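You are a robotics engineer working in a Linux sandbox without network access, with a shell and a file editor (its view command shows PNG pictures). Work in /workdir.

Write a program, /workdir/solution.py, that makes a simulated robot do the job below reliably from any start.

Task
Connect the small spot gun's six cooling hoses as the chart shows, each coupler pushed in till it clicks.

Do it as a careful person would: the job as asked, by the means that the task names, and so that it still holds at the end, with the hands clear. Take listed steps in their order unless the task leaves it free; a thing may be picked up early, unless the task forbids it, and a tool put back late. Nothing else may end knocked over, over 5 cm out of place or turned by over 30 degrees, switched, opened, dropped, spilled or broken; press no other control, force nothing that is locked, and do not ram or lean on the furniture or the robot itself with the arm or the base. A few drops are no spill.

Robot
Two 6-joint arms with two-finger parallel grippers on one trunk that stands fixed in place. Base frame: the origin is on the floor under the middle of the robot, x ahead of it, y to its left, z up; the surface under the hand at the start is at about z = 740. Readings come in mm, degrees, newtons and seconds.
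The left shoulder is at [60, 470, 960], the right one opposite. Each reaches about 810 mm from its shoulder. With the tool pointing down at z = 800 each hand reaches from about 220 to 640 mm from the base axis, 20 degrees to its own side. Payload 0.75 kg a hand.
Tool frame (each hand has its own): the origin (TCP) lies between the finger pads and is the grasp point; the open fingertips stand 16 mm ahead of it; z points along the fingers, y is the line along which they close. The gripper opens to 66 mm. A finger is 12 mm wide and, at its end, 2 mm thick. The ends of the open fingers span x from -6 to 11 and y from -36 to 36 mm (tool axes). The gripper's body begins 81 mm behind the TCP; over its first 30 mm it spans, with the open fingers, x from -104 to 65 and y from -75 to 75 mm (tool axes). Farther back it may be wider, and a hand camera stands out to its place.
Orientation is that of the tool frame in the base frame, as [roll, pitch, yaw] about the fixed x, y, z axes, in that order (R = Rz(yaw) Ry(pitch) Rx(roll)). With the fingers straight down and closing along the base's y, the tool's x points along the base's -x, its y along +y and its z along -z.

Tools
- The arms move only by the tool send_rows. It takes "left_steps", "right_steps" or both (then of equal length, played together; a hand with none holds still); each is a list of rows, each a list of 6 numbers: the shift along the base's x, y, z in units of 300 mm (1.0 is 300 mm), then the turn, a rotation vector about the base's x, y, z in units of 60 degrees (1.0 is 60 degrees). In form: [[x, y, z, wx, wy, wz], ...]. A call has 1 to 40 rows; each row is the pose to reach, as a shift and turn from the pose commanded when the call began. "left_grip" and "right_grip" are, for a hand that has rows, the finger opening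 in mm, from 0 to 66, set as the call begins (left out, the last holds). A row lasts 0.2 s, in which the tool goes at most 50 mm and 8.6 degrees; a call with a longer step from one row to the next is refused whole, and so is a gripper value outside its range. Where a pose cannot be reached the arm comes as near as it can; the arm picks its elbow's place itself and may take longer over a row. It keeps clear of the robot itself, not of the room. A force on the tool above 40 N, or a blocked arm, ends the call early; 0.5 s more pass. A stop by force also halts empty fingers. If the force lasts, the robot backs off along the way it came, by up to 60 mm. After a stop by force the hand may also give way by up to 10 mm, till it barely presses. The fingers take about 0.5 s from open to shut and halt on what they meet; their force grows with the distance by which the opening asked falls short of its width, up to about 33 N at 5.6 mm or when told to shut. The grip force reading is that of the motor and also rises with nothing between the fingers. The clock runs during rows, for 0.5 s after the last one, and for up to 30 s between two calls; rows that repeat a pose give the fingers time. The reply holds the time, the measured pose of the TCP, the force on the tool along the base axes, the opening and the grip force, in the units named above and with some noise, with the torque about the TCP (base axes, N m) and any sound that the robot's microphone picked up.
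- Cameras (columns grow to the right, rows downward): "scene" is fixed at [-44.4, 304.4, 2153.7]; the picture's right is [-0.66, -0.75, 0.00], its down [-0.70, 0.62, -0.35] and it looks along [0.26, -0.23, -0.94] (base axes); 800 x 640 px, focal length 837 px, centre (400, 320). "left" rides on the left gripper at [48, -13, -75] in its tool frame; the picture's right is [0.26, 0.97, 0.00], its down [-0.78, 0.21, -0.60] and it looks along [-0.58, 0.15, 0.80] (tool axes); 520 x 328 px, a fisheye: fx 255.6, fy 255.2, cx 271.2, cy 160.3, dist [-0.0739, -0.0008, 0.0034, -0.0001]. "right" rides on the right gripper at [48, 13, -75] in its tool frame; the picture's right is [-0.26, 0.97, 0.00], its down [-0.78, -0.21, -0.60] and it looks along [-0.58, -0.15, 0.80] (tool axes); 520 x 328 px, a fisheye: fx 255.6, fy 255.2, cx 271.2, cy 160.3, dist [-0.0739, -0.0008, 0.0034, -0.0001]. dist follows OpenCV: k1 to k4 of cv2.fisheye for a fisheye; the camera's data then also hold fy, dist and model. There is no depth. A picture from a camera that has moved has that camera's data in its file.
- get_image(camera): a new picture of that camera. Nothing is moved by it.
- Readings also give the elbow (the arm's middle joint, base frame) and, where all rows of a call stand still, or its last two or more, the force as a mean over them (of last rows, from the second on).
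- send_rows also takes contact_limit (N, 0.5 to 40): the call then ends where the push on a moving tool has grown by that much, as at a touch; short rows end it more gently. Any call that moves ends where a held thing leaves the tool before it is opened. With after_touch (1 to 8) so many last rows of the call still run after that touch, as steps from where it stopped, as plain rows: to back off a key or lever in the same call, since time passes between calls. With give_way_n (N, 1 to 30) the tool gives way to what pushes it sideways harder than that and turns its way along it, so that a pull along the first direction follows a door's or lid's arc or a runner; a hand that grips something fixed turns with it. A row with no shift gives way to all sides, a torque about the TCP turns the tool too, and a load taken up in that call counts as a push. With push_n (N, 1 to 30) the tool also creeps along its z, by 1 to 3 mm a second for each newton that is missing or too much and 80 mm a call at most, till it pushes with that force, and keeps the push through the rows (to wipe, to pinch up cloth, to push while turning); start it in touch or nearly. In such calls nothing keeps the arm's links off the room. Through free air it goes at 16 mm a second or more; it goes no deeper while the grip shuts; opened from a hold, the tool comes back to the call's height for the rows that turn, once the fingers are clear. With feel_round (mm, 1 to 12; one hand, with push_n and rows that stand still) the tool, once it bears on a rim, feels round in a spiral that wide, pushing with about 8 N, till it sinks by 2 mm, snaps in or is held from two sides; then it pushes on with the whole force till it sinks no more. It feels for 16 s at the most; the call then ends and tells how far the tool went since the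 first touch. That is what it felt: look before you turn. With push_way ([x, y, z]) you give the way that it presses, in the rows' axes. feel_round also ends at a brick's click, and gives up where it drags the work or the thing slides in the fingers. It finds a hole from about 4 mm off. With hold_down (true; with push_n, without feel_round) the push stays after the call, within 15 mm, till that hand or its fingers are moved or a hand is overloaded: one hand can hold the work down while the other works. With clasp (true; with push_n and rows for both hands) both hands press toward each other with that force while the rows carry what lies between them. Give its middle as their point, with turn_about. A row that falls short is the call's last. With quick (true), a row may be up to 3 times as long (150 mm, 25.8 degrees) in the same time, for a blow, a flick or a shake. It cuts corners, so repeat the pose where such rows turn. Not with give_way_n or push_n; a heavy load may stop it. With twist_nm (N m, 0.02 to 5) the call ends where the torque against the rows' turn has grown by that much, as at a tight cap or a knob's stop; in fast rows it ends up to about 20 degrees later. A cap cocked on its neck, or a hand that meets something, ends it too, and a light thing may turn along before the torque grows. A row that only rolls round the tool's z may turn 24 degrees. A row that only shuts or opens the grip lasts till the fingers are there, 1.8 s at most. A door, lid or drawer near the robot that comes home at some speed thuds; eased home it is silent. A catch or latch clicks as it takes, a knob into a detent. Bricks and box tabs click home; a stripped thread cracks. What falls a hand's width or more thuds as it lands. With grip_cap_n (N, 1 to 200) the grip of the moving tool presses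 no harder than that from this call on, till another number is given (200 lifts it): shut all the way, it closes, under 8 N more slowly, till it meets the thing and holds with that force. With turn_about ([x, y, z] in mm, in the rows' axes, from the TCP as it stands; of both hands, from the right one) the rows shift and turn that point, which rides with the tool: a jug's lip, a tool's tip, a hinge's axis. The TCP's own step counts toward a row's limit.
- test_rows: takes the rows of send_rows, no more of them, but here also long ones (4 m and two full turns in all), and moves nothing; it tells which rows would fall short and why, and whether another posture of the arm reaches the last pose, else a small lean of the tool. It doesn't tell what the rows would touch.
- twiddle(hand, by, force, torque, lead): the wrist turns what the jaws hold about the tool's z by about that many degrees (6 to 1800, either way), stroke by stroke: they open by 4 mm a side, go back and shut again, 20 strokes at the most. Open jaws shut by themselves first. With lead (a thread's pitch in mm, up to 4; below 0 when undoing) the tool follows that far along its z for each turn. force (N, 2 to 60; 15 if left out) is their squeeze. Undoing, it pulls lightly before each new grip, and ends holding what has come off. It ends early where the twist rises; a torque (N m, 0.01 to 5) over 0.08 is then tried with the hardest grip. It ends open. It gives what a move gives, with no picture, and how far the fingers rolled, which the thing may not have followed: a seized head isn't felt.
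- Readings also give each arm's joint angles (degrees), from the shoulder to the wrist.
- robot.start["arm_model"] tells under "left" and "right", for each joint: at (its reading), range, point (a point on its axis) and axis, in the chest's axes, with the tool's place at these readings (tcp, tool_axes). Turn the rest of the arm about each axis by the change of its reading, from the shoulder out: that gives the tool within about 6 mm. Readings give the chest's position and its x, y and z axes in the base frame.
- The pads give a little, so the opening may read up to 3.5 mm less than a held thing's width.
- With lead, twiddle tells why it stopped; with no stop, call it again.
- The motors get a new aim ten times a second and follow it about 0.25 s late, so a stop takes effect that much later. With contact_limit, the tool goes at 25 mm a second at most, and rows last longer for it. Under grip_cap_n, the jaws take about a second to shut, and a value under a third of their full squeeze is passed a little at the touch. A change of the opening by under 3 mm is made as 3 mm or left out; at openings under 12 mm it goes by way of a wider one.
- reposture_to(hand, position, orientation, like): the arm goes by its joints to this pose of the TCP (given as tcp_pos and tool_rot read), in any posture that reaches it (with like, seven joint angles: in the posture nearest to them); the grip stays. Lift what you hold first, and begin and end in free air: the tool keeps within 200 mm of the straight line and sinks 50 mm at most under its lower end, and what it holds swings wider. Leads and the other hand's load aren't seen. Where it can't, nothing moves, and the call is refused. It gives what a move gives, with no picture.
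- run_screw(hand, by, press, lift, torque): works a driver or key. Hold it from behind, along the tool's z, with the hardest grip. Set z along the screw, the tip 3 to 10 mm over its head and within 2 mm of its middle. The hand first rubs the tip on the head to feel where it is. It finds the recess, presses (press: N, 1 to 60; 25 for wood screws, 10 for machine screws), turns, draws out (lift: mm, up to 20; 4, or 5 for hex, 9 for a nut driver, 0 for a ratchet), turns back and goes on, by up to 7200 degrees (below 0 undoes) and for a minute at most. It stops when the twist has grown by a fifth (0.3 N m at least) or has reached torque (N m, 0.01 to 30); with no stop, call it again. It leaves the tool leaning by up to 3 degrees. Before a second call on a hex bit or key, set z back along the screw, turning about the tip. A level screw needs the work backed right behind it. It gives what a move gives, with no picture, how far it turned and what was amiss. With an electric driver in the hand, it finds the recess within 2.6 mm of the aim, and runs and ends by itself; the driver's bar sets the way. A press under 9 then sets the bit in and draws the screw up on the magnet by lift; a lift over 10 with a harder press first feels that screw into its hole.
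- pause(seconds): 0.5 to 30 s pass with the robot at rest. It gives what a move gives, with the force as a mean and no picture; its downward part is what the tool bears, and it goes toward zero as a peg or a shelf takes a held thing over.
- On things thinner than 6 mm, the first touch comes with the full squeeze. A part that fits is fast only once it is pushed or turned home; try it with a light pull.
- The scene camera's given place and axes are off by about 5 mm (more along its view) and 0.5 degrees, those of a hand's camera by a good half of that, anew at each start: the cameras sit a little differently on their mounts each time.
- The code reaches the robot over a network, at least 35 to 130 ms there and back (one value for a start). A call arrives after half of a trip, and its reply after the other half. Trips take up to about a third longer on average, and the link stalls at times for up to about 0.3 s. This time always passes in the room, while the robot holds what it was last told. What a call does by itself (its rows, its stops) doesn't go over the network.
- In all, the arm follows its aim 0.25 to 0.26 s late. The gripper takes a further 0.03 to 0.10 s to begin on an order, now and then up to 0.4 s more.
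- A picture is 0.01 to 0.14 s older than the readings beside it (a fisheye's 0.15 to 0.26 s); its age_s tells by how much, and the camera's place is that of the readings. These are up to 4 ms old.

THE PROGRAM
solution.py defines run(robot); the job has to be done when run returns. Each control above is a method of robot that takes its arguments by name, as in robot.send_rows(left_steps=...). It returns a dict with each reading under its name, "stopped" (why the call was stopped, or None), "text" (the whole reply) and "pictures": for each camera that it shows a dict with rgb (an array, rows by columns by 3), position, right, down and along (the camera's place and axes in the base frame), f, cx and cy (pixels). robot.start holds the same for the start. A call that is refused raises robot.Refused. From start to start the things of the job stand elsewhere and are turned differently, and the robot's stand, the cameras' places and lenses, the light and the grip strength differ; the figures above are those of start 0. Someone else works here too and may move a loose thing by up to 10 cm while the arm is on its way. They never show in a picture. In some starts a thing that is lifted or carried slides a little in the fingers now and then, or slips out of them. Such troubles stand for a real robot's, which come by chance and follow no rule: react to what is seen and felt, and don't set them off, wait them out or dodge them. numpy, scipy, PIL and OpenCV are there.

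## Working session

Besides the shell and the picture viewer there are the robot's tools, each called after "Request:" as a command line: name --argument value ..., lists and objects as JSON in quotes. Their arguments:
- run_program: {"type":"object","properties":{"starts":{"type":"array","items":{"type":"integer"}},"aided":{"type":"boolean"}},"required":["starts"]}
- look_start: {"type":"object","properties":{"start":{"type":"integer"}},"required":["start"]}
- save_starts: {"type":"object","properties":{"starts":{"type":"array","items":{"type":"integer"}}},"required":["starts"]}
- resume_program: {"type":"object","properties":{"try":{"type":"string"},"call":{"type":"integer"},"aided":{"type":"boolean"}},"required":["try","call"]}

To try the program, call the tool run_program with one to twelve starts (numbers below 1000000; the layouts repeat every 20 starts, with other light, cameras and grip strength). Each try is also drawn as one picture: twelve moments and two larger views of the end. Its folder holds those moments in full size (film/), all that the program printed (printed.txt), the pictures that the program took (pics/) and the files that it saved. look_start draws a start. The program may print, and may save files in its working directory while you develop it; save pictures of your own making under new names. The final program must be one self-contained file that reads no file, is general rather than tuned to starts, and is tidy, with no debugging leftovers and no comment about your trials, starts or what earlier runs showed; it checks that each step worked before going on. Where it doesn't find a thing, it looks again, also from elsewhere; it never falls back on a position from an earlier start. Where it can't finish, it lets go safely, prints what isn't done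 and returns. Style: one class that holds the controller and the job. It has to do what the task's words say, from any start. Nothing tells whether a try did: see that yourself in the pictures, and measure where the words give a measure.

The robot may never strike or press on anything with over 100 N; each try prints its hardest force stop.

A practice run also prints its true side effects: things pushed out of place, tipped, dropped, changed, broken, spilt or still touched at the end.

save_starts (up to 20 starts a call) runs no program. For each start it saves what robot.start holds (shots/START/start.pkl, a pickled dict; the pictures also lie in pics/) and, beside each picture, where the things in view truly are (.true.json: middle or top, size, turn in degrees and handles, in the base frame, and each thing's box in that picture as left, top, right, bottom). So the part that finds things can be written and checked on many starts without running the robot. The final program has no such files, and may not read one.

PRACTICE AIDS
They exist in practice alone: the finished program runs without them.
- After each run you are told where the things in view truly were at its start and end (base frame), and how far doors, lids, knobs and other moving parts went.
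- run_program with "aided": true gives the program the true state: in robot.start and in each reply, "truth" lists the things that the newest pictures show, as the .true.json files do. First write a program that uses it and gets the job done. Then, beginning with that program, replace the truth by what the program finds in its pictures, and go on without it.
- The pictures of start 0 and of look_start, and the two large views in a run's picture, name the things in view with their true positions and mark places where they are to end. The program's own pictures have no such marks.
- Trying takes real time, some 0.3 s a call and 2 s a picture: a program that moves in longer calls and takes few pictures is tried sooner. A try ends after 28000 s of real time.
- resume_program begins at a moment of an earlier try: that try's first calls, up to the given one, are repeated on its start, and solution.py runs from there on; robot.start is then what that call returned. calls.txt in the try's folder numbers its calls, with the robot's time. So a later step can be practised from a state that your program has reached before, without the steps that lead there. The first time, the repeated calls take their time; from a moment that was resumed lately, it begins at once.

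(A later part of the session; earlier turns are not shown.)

```bash
cd /workdir && ls && cat solution.py && cat build.py && cat debug_tail.py
```

```text
Gs.pkl
__pycache__
ba.py
ba2.py
build.py
dbg.py
debug_tail.py
dev.py
fr.py
fr2.py
fr3.py
geo.py
kin.py
main.py
mont.py
obs.pkl
pics
plot.py
runs
scene.py
sdbg.py
shots
sol_dev.py
solution.py
start0
t1.py
t10.py
t11.py
t2.py
t3.py
t4.py
t5.py
t6.py
t7.py
t8.py
t9.py
tmp
v
vis.py
import sys;sys.path.insert(0,'/workdir')
from sol_dev import *
def run(robot):
    f=HoseFitter(robot);h='right';T0=f.tool(h)
    def show(r):
        f.reading=r;T=f.tool(h)
        print(r['t'],(T-T0)[:3,3],rotvec(T@inv(T0)),r[h+'_ft_force'],r[h+'_torque'],[l[:60] for l in r['text'].split('\n') if l.startswith(('heard','stopped','the '))])
    show(robot.start)
    for n in (10,16,22,28):
        show(robot.send_rows(right_steps=[[0]*6]*8,push_n=n,push_way=[1,0,0]))
        if 'snap' in f.reading['text'] or f.reading['stopped']:break
    pic=f.picture(h);W,s=fit_thing(pic,f.tool(h)@inv(holding(20)),'red',False,[4,4,5,.01,6,2]);print(rotvec(holding(20)@inv(f.tool(h))@W))
import sys,re
s=open('/workdir/main.py').read()
if sys.argv[1]=='final':
    s=''.join(l for l in s.splitlines(True) if not l.rstrip().endswith('#D'))
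else:
    s+=open('/workdir/debug_tail.py').read().replace('LIMIT',sys.argv[1])
open('/workdir/solution.py','w').write(s)


# ---- development only
import time as _time, pickle as _pickle, os as _os
np.set_printoptions(precision=1, suppress=True, linewidth=220)
_D = dict(n=0, log=[], t0=_time.time(), cycle=0, ims=[], limit=LIMIT)
def DEBUG_FIT(pic, T, edges, support):
    if 'dbg' not in pic:
        pic['dbg'] = cv2.resize(pic['rgb'][..., ::-1], None, fx=2, fy=2, interpolation=cv2.INTER_CUBIC)
        _D['n'] += 1; pic['dbgn'] = _D['n']
    for p, g in zip(pixels(pic, apply(T, edges.points)), support):
        if abs(p).max() < 3000: cv2.circle(pic['dbg'], tuple((p * 2 + .5).round().astype(int).tolist()), 1, (0, 255, 0) if g > .3 else (255, 0, 255), -1)
    cv2.imwrite('f%02d_%03d.jpg' % (_D['cycle'], pic['dbgn']), pic['dbg'])
def DEBUG_SEND(s, hand):
    r = s.reading
    _D['log'].append((_D['cycle'], hand, s.command[hand], s.side[hand], {k: v for k, v in r.items() if k not in ('pictures', 'truth')}))
    odd = [l for l in r['text'].split('\n') if not l.startswith(('left_', 'right_', 'left j', 'right j', 'chest', 't:', 'stops so', 'heard: snap')) and l.strip()]
    if odd: print('   !!', r['t'], hand, odd)
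def DEBUG_READINGS(s, colour, readings):
    print(' ', colour, [round(c) for c, _ in readings[:4]], [[e.socket or (tuple(e.pose[:2, 3].round().astype(int).tolist()), round(float(e.score), 2)) for e in h.ends] for h in readings[0][1]], 'DOUBT' * s.in_doubt)
    if colour == 'red': _top(s, None)
def _top(s, plan):
    S = .8; x1 = s.gun[0, 3] + 70; y1 = s.gun[1, 3] + 420; p = s.scene; c = p['position']
    xs = x1 - np.arange(int(420 * S)) / S; ys = y1 - np.arange(int(1000 * S)) / S
    o = sample(p['rgb'], pixels(p, lattice(xs, ys, [LYING_Z]))).reshape(len(xs), len(ys), 3)[..., ::-1].copy()
    def uv(P):
        P = np.atleast_2d(P); P = c + (P - c) * ((LYING_Z - c[2]) / (P[:, 2] - c[2]))[:, None]
        return np.column_stack([(y1 - P[:, 1]) * S, (x1 - P[:, 0]) * S])
    for k, h in enumerate(s.hoses):
        col = [(0, 255, 255), (0, 255, 0), (255, 255, 255)][k % 3]
        cv2.polylines(o, [(uv(h.path) * 16).astype(np.int32)], False, col, 1, cv2.LINE_AA, 4)
        for e in h.ends: cv2.circle(o, tuple(uv(e.pose[:3, 3])[0].astype(int).tolist()), 10, col, 1, cv2.LINE_AA)
    lab = '%d' % (_D['cycle'] + 1)
    if plan:
        a = uv(plan.grasp.thing[:3, 3])[0].astype(int).tolist()
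        b = uv((socket_pose(s.gun, plan.socket) if plan.socket else plan.goal)[:3, 3])[0].astype(int).tolist()
        cv2.arrowedLine(o, a, b, (255, 0, 255), 1, cv2.LINE_AA, tipLength=.05); lab += ' %s %s' % (plan.grasp.hand, plan.socket)
    cv2.putText(o, lab, (3, 18), 0, .6, (0, 255, 255), 2)
    cv2.imwrite('top%02d.jpg' % (_D['cycle'] + 1), o)
    _pickle.dump(dict(log=_D['log'], state={k: v for k, v in s.__dict__.items() if k not in ('robot', 'reading', 'scene', 'hoses', 'picture')}), open('log.pkl', 'wb'))
    _pickle.dump(dict(state={k: v for k, v in s.__dict__.items() if k not in ('robot', 'reading', 'scene', 'hoses', 'picture', 'gun_balls')}, t=s.reading['t']), open('state%02d.pkl' % (_D['cycle'] + 1), 'wb'))
def DEBUG_PLAN(s, plan):
    _top(s, plan); _D['cycle'] += 1
    g = plan and plan.grasp
    print('== %d t=%.0f real=%.0f' % (_D['cycle'], s.reading['t'], _time.time() - _D['t0']), plan and (round(plan.cost), g.hand, g.colour, g.thing[:2, 3], 'yaw', round(bearing(g.thing[:3, 0])), 'behind', g.behind, 'tilt', round(np.degrees(np.arccos(-g.held[2, 2]))), 'gc', round(g.cost), '->', plan.socket, int(plan.goal) if plan.socket else plan.goal[:2, 3]))
    if _D['cycle'] > _D['limit']: raise _Done
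class _Done(Exception): pass
def run(robot):
    try: HoseFitter(robot).run()
    except _Done: pass
```

```bash
cd /workdir && sed -n 1,480p main.py
```

```text
"""Connects the spot gun's six cooling hoses as its chart shows.

The scene camera finds the gun and traces the hoses. One coupler at a time is then picked up and
pushed into its socket, guided by the camera of the hand that holds it. Lengths are in mm, angles in
degrees, and poses are 4 x 4 matrices in the base frame.
"""
import itertools
from collections import namedtuple

import cv2
import numpy as np
from numpy.linalg import inv, norm
from scipy.spatial.distance import cdist
from scipy.spatial.transform import Rotation as Rot

EX, EY, EZ = np.eye(3)
HANDS = ('left', 'right')

# The chart: the two sockets of each hose, the left one first.
CHART = {'blue': ['A1', '2C', '3E'], 'red': ['B4', '5D', '6F']}
COLOUR = {name: colour for colour, pairs in CHART.items() for name in ''.join(pairs)}
PARTNER = {a: b for pairs in CHART.values() for pair in pairs for a, b in (pair, pair[::-1])}

# The gun's frame lies in the mouth of socket 1, with x into the socket and z up.
SOCKET_Y = dict(zip('AB123456CDEF', (166, 130, 0, -36, -72, -108, -144, -180, -245, -281, -374, -410)))
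BORE_RADIUS, LABEL = 4.9, np.array([7.5, 0, 25.2])
GUN_BLOCKS = [((2, 130), (45, 256), (-60, 80)), ((2, 130), (-430, 45), (-60, 42)), ((70, 130), (-430, 45), (42, 85))]
TABLE_EDGE_X, TABLE_EDGE_Y = -297, 359
TABLE_Z, HOSE_Z, LYING_Z, SOCKET_Z, CARRY_Z, TRAVEL_Z = 740, 744.5, 748.5, 802, 852, 930

# A coupler's frame lies in the middle of its body, with x toward its tip. Parts: from, to, radius, surface.
NOTHING, TINT, BRASS, STEEL = range(4)
COUPLER = [(-31, -25, 4.5, TINT), (-25, -15, 5.6, STEEL), (-15, 7, 8.5, TINT), (7, 14, 8.5, BRASS),
           (14, 15, 8.2, TINT), (15, 29, 4.0, BRASS)]
TIP, SEATED, STUB, HOSE_LENGTH, TRACE_STEP = 29, -15, 27, 446, 5

# A finger's end as its camera sees it, and the room that the gripper takes up (tool frame, y from the opening).
FINGER_RIDGE, FINGER_TIP, FINGER_HEEL, FINGER_BACK = np.array(
    [[10.0, 9.1, 6.8], [8.3, .8, 19.4], [-1.7, .3, 18.1], [-8.7, 2.3, -.9]])
GRIPPER_BOXES = np.array([[(-4, 9), (-40, 4), (12, 19.4)], [(-9, 11), (-40, 12), (-2, 12)],
                          [(-15, 20), (-40, 22), (-20, -2)], [(-25, 45), (-40, 36), (-62, -20)],
                          [(-40, 70), (-40, 62), (-200, -62)], [(-104, 0), (-40, 15), (-200, -81)]])
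LOOK_OPENING, GRASP_OPENING = 44, 26

UPPER_ARM, FOREARM, HAND_LENGTH = 305.9, 300, 200
TOOL_IN_WRIST = np.column_stack([-EZ, EY, EX])
DEAD_BAND = np.array([.14, 1.0, .33, .1, .22, .1])

CHANNELS = {'red': (1, -2, .3), 'blue': (-.7, -.6, 1), 'brass': (.2, .8, -1), 'light': (.33, .33, .33)}

End = namedtuple('End', 'pose score socket')
Hose = namedtuple('Hose', 'colour path ends')
Edges = namedtuple('Edges', 'points along brighter channels')
Grasp = namedtuple('Grasp', 'cost hand colour thing behind held way_out')
Plan = namedtuple('Plan', 'cost grasp socket goal')


# Geometry

def unit(v):
    return v / np.maximum(norm(v, axis=-1, keepdims=True), 1e-12)


def turn(rotvec):
    return Rot.from_rotvec(rotvec, degrees=True).as_matrix()


def rotvec(R):
    return Rot.from_matrix(R[..., :3, :3]).as_rotvec(degrees=True)


def pose(position=(0, 0, 0), rotation=np.eye(3)):
    T = np.tile(np.eye(4), np.shape(position)[:-1] + (1, 1))
    T[..., :3, :3], T[..., :3, 3] = rotation, position
    return T


def level_pose(position, yaw):
    return pose(position, turn(yaw * EZ))


def apply(T, points):
    return np.asarray(points, float) @ T[:3, :3].T + T[:3, 3]


def heading(yaw, pitch=0):
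    yaw, pitch = np.broadcast_arrays(np.radians(yaw), np.radians(pitch))
    return np.stack([np.cos(yaw) * np.cos(pitch), np.sin(yaw) * np.cos(pitch), np.sin(pitch)], -1)


def bearing(v):
    return np.degrees(np.arctan2(v[..., 1], v[..., 0]))


def wrap(angle):
    return (angle + 180) % 360 - 180


def lattice(*axes):
    return np.stack(np.meshgrid(*axes, indexing='ij'), -1).reshape(-1, len(axes)).astype(float)


def span(reach, step):
    return np.arange(-round(reach / step), round(reach / step) + 1) * step


# Arms

def joints_at(shoulder, T):
    """Waist, upper arm, elbow and the three wrist angles that put the tool at T."""
    wrist = T[..., :3, 3] - HAND_LENGTH * T[..., :3, 2] - shoulder
    reach = norm(wrist, axis=-1)
    slope = np.degrees(np.arcsin(wrist[..., 2] / reach))
    up, down = (np.degrees(np.arccos(np.clip((a * a + reach ** 2 - b * b) / (2 * a * reach), -1, 1)))
                for a, b in ((UPPER_ARM, FOREARM), (FOREARM, UPPER_ARM)))
    forearm = Rot.from_euler('ZY', np.stack([bearing(wrist), down - slope], -1), degrees=True)
    hand = (forearm.inv() * Rot.from_matrix(T[..., :3, :3] @ TOOL_IN_WRIST.T)).as_euler('XYX', degrees=True)
    return np.concatenate([np.stack([bearing(wrist), slope + up, up + down], -1), hand], -1)


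def tool_at(shoulder, q):
    waist, upper, lower = q[..., 0], q[..., 1], q[..., 1] - q[..., 2]
    forearm = Rot.from_euler('ZY', np.stack([waist, -lower], -1), degrees=True)
    R = (forearm * Rot.from_euler('XYX', q[..., 3:], degrees=True)).as_matrix() @ TOOL_IN_WRIST
    wrist = shoulder + UPPER_ARM * heading(waist, upper) + FOREARM * heading(waist, lower)
    return pose(wrist + HAND_LENGTH * R[..., 2], R)


def tool_yaw(shoulder, T):
    """The tool's yaw, counted through the range of the wrist."""
    waist = bearing(T[:3, 3] - HAND_LENGTH * T[:3, 2] - shoulder)
    return waist + wrap(bearing(T[:3, 1]) - 90 - waist)


def route(shoulder, poses, stride=28):
    """Closely spaced tool poses on the straight lines from the first pose through the others."""
    legs = []
    for A, B in zip(poses, poses[1:]):
        spin = (tool_yaw(shoulder, B) - tool_yaw(shoulder, A)) * EZ
        rest, shift = rotvec(turn(-spin) @ B[:3, :3] @ A[:3, :3].T), (B - A)[:3, 3]
        count = int(max(norm(shift) / stride, (norm(spin) + norm(rest)) / 5)) + 1
        k = np.arange(1, count + 1)[:, None] / count
        legs.append(pose(A[:3, 3] + k * shift, turn(k * spin) @ turn(k * rest) @ A[:3, :3]))
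    return np.concatenate(legs)


def strain(shoulder, poses):
    """Cost of going through the poses: it grows near the arm's limits and is infinite beyond them."""
    q = joints_at(shoulder, route(shoulder, poses))
    lift, elbow, pitch = q[:, 1].min(), q[:, 2].min(), q[:, 4].min()
    if (lift < 10.5 or elbow < 20 or pitch < 10 or (abs(q) > [120, 175, 160, 120, 121, 168]).any()
            or (abs(np.diff(q, axis=0)) > 40).any()):
        return np.inf
    return .4 * max(40 - elbow, 0) + .3 * max(25 - pitch, 0)


def holding(tilt, radius=8.5):
    """Pose of the tool in the frame of the thing that it holds, leaning back over the hose by tilt."""
    R = turn(-tilt * EY) @ np.diag([-1, 1, -1])
    return pose([-4.5, 0, -7.3 if radius > 5 else -5] - R @ (FINGER_TIP * [1, 0, 1]), R)


def hovering(tool):
    return tool @ pose([12, 0, -50])


def raised(T, height):
    return pose([T[0, 3], T[1, 3], max(T[2, 3], height)], T[:3, :3])


def clearance(tool, opening, balls):
    """Least distance between the gripper and the balls (x, y, z, radius)."""
    p = apply(inv(tool), balls[:, :3])
    p[:, 1] = abs(p[:, 1]) - opening / 2
    out = np.maximum(GRIPPER_BOXES[..., 0] - p[:, None], p[:, None] - GRIPPER_BOXES[..., 1])
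    distance = norm(np.maximum(out, 0), axis=-1) + np.minimum(out.max(-1), 0)
    return (distance.min(1) - balls[:, 3]).min(initial=np.inf)


# Pictures

def pixels(pic, points):
    x, y, z = np.moveaxis((points - pic['position']) @ np.transpose([pic['right'], pic['down'], pic['along']]), -1, 0)
    if pic.get('model') == 'fisheye':
        r = np.maximum(np.hypot(x, y), 1e-9)
        t = np.arctan2(r, z)
        scale = t * np.polyval([*pic['dist'][::-1], 1], t * t) / r
    else:
        scale = 1 / np.maximum(z, 1e-6)
    return np.stack([pic['f'] * x * scale + pic['cx'], pic.get('fy', pic['f']) * y * scale + pic['cy']], -1)


def in_picture(pic, uv):
    return ((uv > 1) & (uv < np.array(pic['rgb'].shape[1::-1]) - 2)).all(-1)


def sample(image, uv):
    flat = uv.reshape(-1, 2).astype(np.float32)
    padded = np.concatenate([flat, np.zeros((512 - len(flat) % 512, 2), np.float32)]).reshape(-1, 512, 2)
    values = cv2.remap(image, padded, None, cv2.INTER_LINEAR, borderMode=cv2.BORDER_REPLICATE)
    return values.reshape((-1,) + image.shape[2:])[:len(flat)].reshape(uv.shape[:-1] + image.shape[2:])


def colour_maps(pic):
    """How red, blue, brassy and dark each pixel is (0 to 1), with the table taken as white."""
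    if 'maps' not in pic:
        rgb = pic['rgb'].astype(np.float32)
        uv = pixels(pic, lattice(np.arange(200, 520, 5), np.arange(-500, 500, 5), [TABLE_Z]))
        table = sample(rgb, uv[in_picture(pic, uv)])
        white = np.median(table[table.min(1) >= .7 * np.percentile(table.min(1), 85)], 0)
        r, g, b = np.moveaxis(rgb / white, -1, 0)
        maps = dict(red=(r - g - abs(g - b)) / .65, blue=(b - np.maximum(r, g)) / .52,
                    brass=(np.minimum(r, g) - b - np.maximum(r - g - .25, 0)) / .35,
                    dark=(.45 - np.maximum.reduce([r, g, b])) / .1)
        pic['maps'] = {name: np.clip(m, 0, 1) for name, m in maps.items()}
    return pic['maps']


def seen(pic, name, points):
    """A colour map's values where the picture shows these points."""
    uv = pixels(pic, points)
    return sample(colour_maps(pic)[name], uv) * in_picture(pic, uv)


# The scene camera's view

def find_gun(pic):
    """Pose of the gun by its row of sockets and labels, and how well these fit."""
    def scores(places):
        total = 0
        for name, offset in SOCKET_Y.items():
            at = np.column_stack([places[:, :2], np.full(len(places), SOCKET_Z)]) + offset * heading(places[:, 2] + 90)
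            for shift, weight in (((0, -7, 0), 1), ((0, 7, 0), 1), ((3, 0, 10), 1), ((0, 0, -8), 1),
                                  ((0, -18, 0), -2), ((0, 18, 0), -2)):
                total = total + weight * seen(pic, 'brass', at + shift)
            total = total + sum(seen(pic, COLOUR[name], at + LABEL + side * EY) for side in (-8, 8))
        return total / (4 * len(SOCKET_Y))

    coarse = lattice(np.arange(400, 660, 4), np.arange(-100, 350, 4), span(9, 1.5))
    fine = coarse[scores(coarse).argmax()] + lattice(span(5, .5), span(4, .5), span(1.5, .25))
    score = scores(fine)
    x, y, yaw = fine[score.argmax()]
    return level_pose([x, y, SOCKET_Z], yaw), score.max()


def socket_pose(gun, name):
    return gun @ pose(SOCKET_Y[name] * EY)


def blank_gun(pic, gun):
    """Clears the gun out of the colour maps, and adds maps of all that may hide a hose."""
    maps = colour_maps(pic)
    cover = np.zeros_like(maps['red'])
    for ys, top in (((45, 250), 80), ((-428, 45), 42)):
        corners = pixels(pic, apply(gun, np.vstack([lattice([0], ys, [-12]), lattice([8, 400], ys, [-20, top])])))
        cv2.fillConvexPoly(cover, cv2.convexHull(corners.round().astype(np.int32)), 1)
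    for name in ('red', 'blue', 'brass'):
        maps[name] *= 1 - cover
    for colour, other in itertools.permutations(CHART):
        maps['over ' + colour] = cv2.dilate(np.maximum.reduce([cover, maps[other], maps['brass'], maps['dark']]),
                                            np.ones((3, 3)))


def coupler_scores(pic, colour, places):
    """How well a lying coupler fits at each (x, y, yaw)."""
    centre = np.column_stack([places[:, :2], np.full(len(places), LYING_Z)])
    axis, side = heading(places[:, 2]), heading(places[:, 2] + 90)

    def mean(name, along, across):
        return np.mean([seen(pic, name, centre + s * axis + t * side) for s in along for t in across], 0)

    body = mean(colour, (-12, -4, 3), (-6, 0, 6)) - .3 * mean(colour, (-10, 0), (-12, 12))
    brass = (mean('brass', (11,), (-5, 0, 5)) + 2 * mean('brass', (19, 25), (-1.5, 1.5))) / 3
    neck = mean(colour, (-30, -35), (-2, 2)) - mean(colour, (-21, -19), (-2, 2))
    return np.minimum(.4 * body + .35 * brass + .25 * neck, 2 * np.minimum(body, brass))


def find_couplers(pic, colour, seated):
    """What looks like a lying coupler of that colour, apart from the seated ones."""
    spots = lattice(np.arange(130, 660, 2.5), np.arange(-620, 620, 2.5), [LYING_Z])
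    spots = spots[seen(pic, colour, spots) > .5]
    around = np.vstack([radius * heading(np.arange(0, 360, 15)) for radius in (11, 22)])
    spots = spots[seen(pic, 'brass', spots[:, None] + around).max(1) > .35]
    for end in seated:
        spots = spots[norm(pixels(pic, spots) - pixels(pic, end.pose[:3, 3]), axis=1) > 7]
    places = np.column_stack([np.repeat(spots[:, :2], 36, 0), np.tile(np.arange(0, 360, 10), len(spots))])
    scores, found = coupler_scores(pic, colour, places), []
    while len(found) < 9 - len(seated) and scores.max(initial=0) > .4:
        near = places[scores.argmax()] + lattice(span(2, .5), span(2, .5), span(9, 1.5))
        fine = coupler_scores(pic, colour, near)
        x, y, yaw = near[fine.argmax()]
        found.append(End(level_pose([x, y, LYING_Z], yaw), fine.max(), None))
        scores[norm(places[:, :2] - (x, y), axis=1) < 13] = 0
    return found


def hose_height(distance):
    """Height of a hose at that distance from a seated coupler."""
    k = min(max(distance, 0) / 170, 1)
    return SOCKET_Z - (SOCKET_Z - HOSE_Z) * k * k * (3 - 2 * k)


def follow(pic, colour, start, goals):
    """The best course of a hose from one end to each goal, and (under None) to anywhere: cost and points."""
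    turns = np.array([-22, -13, -7, -3, 0, 3, 7, 13, 22])
    from_socket, to_socket = bool(start.socket), any(goal.socket for goal in goals)
    slack = 4 + 7 * (from_socket + to_socket)
    at, yaw = apply(start.pose, [-STUB * EX]), bearing(-start.pose[None, :3, 0])
    cost, bend = np.zeros(1), np.zeros(1)
    trail, best = [(at, [0])], {}

    def keep(key, totals, tail):
        i = totals.argmin()
        total, points = totals[i], list(tail)
        if total < best.get(key, [np.inf])[0]:
            for layer, parents in trail[::-1]:
                points.append(layer[i])
                i = parents[i]
            best[key] = total, np.array(points[::-1])

    for length in range(TRACE_STEP, HOSE_LENGTH + 4 * slack, TRACE_STEP):
        z = hose_height(min(length if from_socket else np.inf, HOSE_LENGTH - length if to_socket else np.inf))
        parent, change = np.repeat(np.arange(len(at)), len(turns)), np.tile(turns, len(at))
        yaw = yaw[parent] + change
        at = at[parent] + heading(yaw) * np.sqrt(TRACE_STEP ** 2 - (z - at[0, 2]) ** 2)
        at[:, 2] = z
        cut = seen(pic, colour, at + np.array([-7, -2.2, 2.2, 7])[:, None, None] * heading(yaw + 90))
        ridge = (cut[1] + cut[2]) / 4 + np.maximum(cut[1] - cut[0], cut[2] - cut[3]) / 2
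        misfit = 1 - np.maximum(ridge, .5 * seen(pic, 'over ' + colour, at))
        cost = cost[parent] + 2 * misfit ** 2 + (change / 16) ** 2 + ((change - bend[parent]) / 12) ** 2
        order = np.argsort(cost)
        cells = np.column_stack([at[order, :2] / 1.5, yaw[order] / 4]).astype(int) @ [1, 10 ** 4, 10 ** 8]
        alive = order[np.sort(np.unique(cells, return_index=True)[1])[:600]]
        at, yaw, cost, bend = at[alive], yaw[alive], cost[alive], .6 * bend[parent[alive]] + .4 * change[alive]
        trail.append((at, parent[alive]))
        if abs(length - HOSE_LENGTH) < TRACE_STEP / 2 and not to_socket:
            keep(None, cost, [])
        for k, goal in enumerate(goals if length > HOSE_LENGTH - 4 * slack else []):
            along, aside, _ = apply(inv(goal.pose), at).T
            short, skew = -STUB - along, 1 - heading(yaw) @ goal.pose[:3, 0]
            totals = (cost * HOSE_LENGTH / length + (aside / 2.5) ** 2 + 20 * skew
                      + ((length + short - HOSE_LENGTH) / slack) ** 2)
            keep(k, np.where((abs(short - 3) < 5) & (abs(aside) < 8), totals, np.inf), [])
    return best


def trace_hoses(pic, colour, gun, plugged):
    """The likeliest ways to read the picture as the hoses of that colour, best first: cost and hoses."""
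    ends = [End(socket_pose(gun, name) @ pose(SEATED * EX), 1, name) for name in plugged if COLOUR[name] == colour]
    seated = set(range(len(ends)))
    ends += find_couplers(pic, colour, ends)
    options = []
    for i, end in enumerate(ends):
        later = set(range(i + 1, len(ends)))
        if end.socket and PARTNER[end.socket] in plugged:
            later = {j for j in later if ends[j].socket == PARTNER[end.socket]}
            if not later:
                continue
        else:
            later -= seated
        later = sorted(later)
        for k, (cost, path) in follow(pic, colour, end, [ends[j] for j in later]).items():
            joined = [i] if k is None else [i, later[k]]
            options.append((cost - sum(30 * (ends[j].score - .4) for j in joined), joined, path))
    options = sorted(options, key=lambda option: option[0])[:40]
    cells = [set(path[:, :2] // 6 @ [1, 1000]) for *_, path in options]
    readings = []
    for count in range(len(CHART[colour]) + 1):
        for chosen in itertools.combinations(range(len(options)), count):
            used = [j for k in chosen for j in options[k][1]]
            if len(set(used)) == len(used):
                shared = sum(len(cells[k]) for k in chosen) - len(set().union(*(cells[k] for k in chosen)))
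                missing = 60 * (len(CHART[colour]) - count) + 100 * len(seated - set(used))
                readings.append((sum(options[k][0] for k in chosen) + .3 * shared + missing, chosen))
    return [(total, [Hose(colour, options[k][2], [ends[j] for j in options[k][1]]) for k in chosen])
            for total, chosen in sorted(readings)[:30]]


def hose_balls(hose):
    """A hose and its couplers as balls (x, y, z, radius), in their order along it."""
    def coupler(end):
        return [[*apply(end.pose, s * EX), radius] for s, radius in
                ((26, 4), (19, 4), (10, 8.5), (3, 8.5), (-4, 8.5), (-11, 8.5), (-20, 5.6))]

    balls = coupler(hose.ends[0]) + [[*point, 4.5] for point in hose.path]
    return np.array(balls + (coupler(hose.ends[1])[::-1] if hose.ends[1:] else []))


# The hand cameras' view

def register(scene, pic, centre, offset):
    """The offset from the scene picture's frame to a hand picture's around a point, and how well they match."""
    def patch(picture, middle, reach):
        spots = middle + lattice(span(reach, 2), span(reach, 2), [0])
        shown = in_picture(picture, pixels(picture, spots)) * (1 - seen(picture, 'dark', spots))
        maps = np.stack([seen(picture, name, spots) for name in ('red', 'blue', 'brass')] + [shown], -1)
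        return cv2.GaussianBlur(maps.reshape(reach + 1, reach + 1, 4).astype(np.float32), (0, 0), 1.3)

    def overlay(a, b):
        return cv2.matchTemplate(np.ascontiguousarray(a), np.ascontiguousarray(b), cv2.TM_CCORR)

    near, far = patch(pic, centre + offset, 84), patch(scene, centre, 60)
    bell = np.exp(-.5 * (span(60, 2) / 30) ** 2).astype(np.float32)
    weighted = far[..., :3] * np.outer(bell, bell)[..., None]
    match = 2 * overlay(near[..., :3], weighted) / (
        overlay((near[..., :3] ** 2).sum(-1), np.outer(bell, bell))
        + overlay(near[..., 3], (far[..., :3] * weighted).sum(-1)) + 15)
    shifts = lattice(span(24, 2), span(24, 2), [0])
    best = (match.ravel() - (norm(shifts, axis=1) / 60) ** 2).argmax()
    return offset + shifts[best], match.ravel()[best]


def coupler_surface(eye, targets, margin=0):
    """What of a coupler the rays from eye through the targets meet first (the coupler's frame)."""
    d = targets - eye
    a, b = np.maximum((d[:, 1:] ** 2).sum(1), 1e-12), d[:, 1:] @ eye[1:]
    forward = np.where(abs(d[:, 0]) < 1e-9, 1e-9, d[:, 0])
    nearest, met = np.full(len(d), np.inf), np.full(len(d), NOTHING)
    for start, stop, radius, surface in COUPLER:
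        square = b * b - a * (eye[1:] @ eye[1:] - (radius + margin) ** 2)
        root = np.sqrt(np.maximum(square, 0))
        faces = np.array([start - margin - eye[0], stop + margin - eye[0]])[:, None] / forward
        enter, leave = np.maximum((-b - root) / a, faces.min(0)), np.minimum((-b + root) / a, faces.max(0))
        hit = (square > 0) & (enter < leave) & (enter < nearest)
        nearest[hit], met[hit] = enter[hit], surface
    return met


def radial(angle):
    return np.roll(heading(angle), 1, -1)


def flanks(eye, start, stop, radius):
    """Points on the two outlines of a cylinder along x, as seen from eye."""
    facing, spread = bearing(eye[1:]), np.degrees(np.arccos(min(radius / norm(eye[1:]), 1)))
    along = np.arange(start + 1, stop - .5, 1.5)[:, None] * EX
    return np.vstack([along + radius * radial(facing + side * spread) for side in (-1, 1)])


def coupler_edges(eye, colour):
    sides = np.vstack([flanks(eye, *part[:3]) for part in COUPLER[1:]])
    rims = np.vstack([s * EX + radius * radial(np.linspace(0, 360, int(radius * 4.5), endpoint=False)) for s, radius in
                      ((-25, 4.5), (-25, 5.6), (-15, 5.6), (-15, 8.5), (7, 8.5), (14, 8.5), (28.5, 3.8))])
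    points, along = np.vstack([sides, rims]), np.vstack([np.tile(EX, (len(sides), 1)), unit(np.cross(EX, rims))])
    across = unit(np.cross(along, points - eye))
    met = [coupler_surface(eye, points + k * across) for k in (-.9, -.15, .15, .9)]
    tint, brass = ((met[2] == surface) * 1 - (met[1] == surface) for surface in (TINT, BRASS))
    side = np.where(tint != 0, tint, brass)
    keep = (met[0] == met[1]) & (met[2] == met[3]) & (side != 0)
    return Edges(points[keep], along[keep], (across * side[:, None])[keep], np.where(tint != 0, colour, 'brass')[keep])


def hose_edges(eye, colour):
    points = flanks(eye, -14, 14, 4.5)
    return Edges(points, np.tile(EX, (len(points), 1)), points * [0, -1, -1], np.full(len(points), colour))


def finger_edges(opening):
    rows = [((a + k * (b - a) + opening / 2 * EY) * mirror, unit(b - a) * mirror, np.multiply(out, mirror), 'light')
            for mirror in ([1, 1, 1], [1, -1, 1])
            for a, b, out, count in ((FINGER_TIP, FINGER_RIDGE, [1, 0, 1], 10), (FINGER_TIP, FINGER_HEEL, [0, -1, 1], 6),
                                     (FINGER_HEEL, FINGER_BACK, [-1, -1, 0], 10))
            for k in np.linspace(.15, .85, count)]
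    return Edges(*map(np.array, zip(*rows)))


def socket_edges(name, plugged, reach):
    """Outlines of the labels and of the empty bores within reach of a socket, in that socket's frame."""
    rows = []
    for other, y in SOCKET_Y.items():
        centre = (y - SOCKET_Y[name]) * EY
        if norm(centre) <= reach:
            if other not in plugged:
                rows += [(centre + BORE_RADIUS * out, np.cross(EX, out), out, 'brass')
                         for out in radial(np.arange(0, 360, 18))]
            rows += [(centre + LABEL + side * half * out + k * run, run, -side * out, COLOUR[other])
                     for out, run, half, length in ((EY, EZ, 12, 8), (EZ, EY, 10, 10))
                     for side in (-1, 1) for k in np.linspace(-length, length, 7)]
    return Edges(*map(np.array, zip(*rows)))
```

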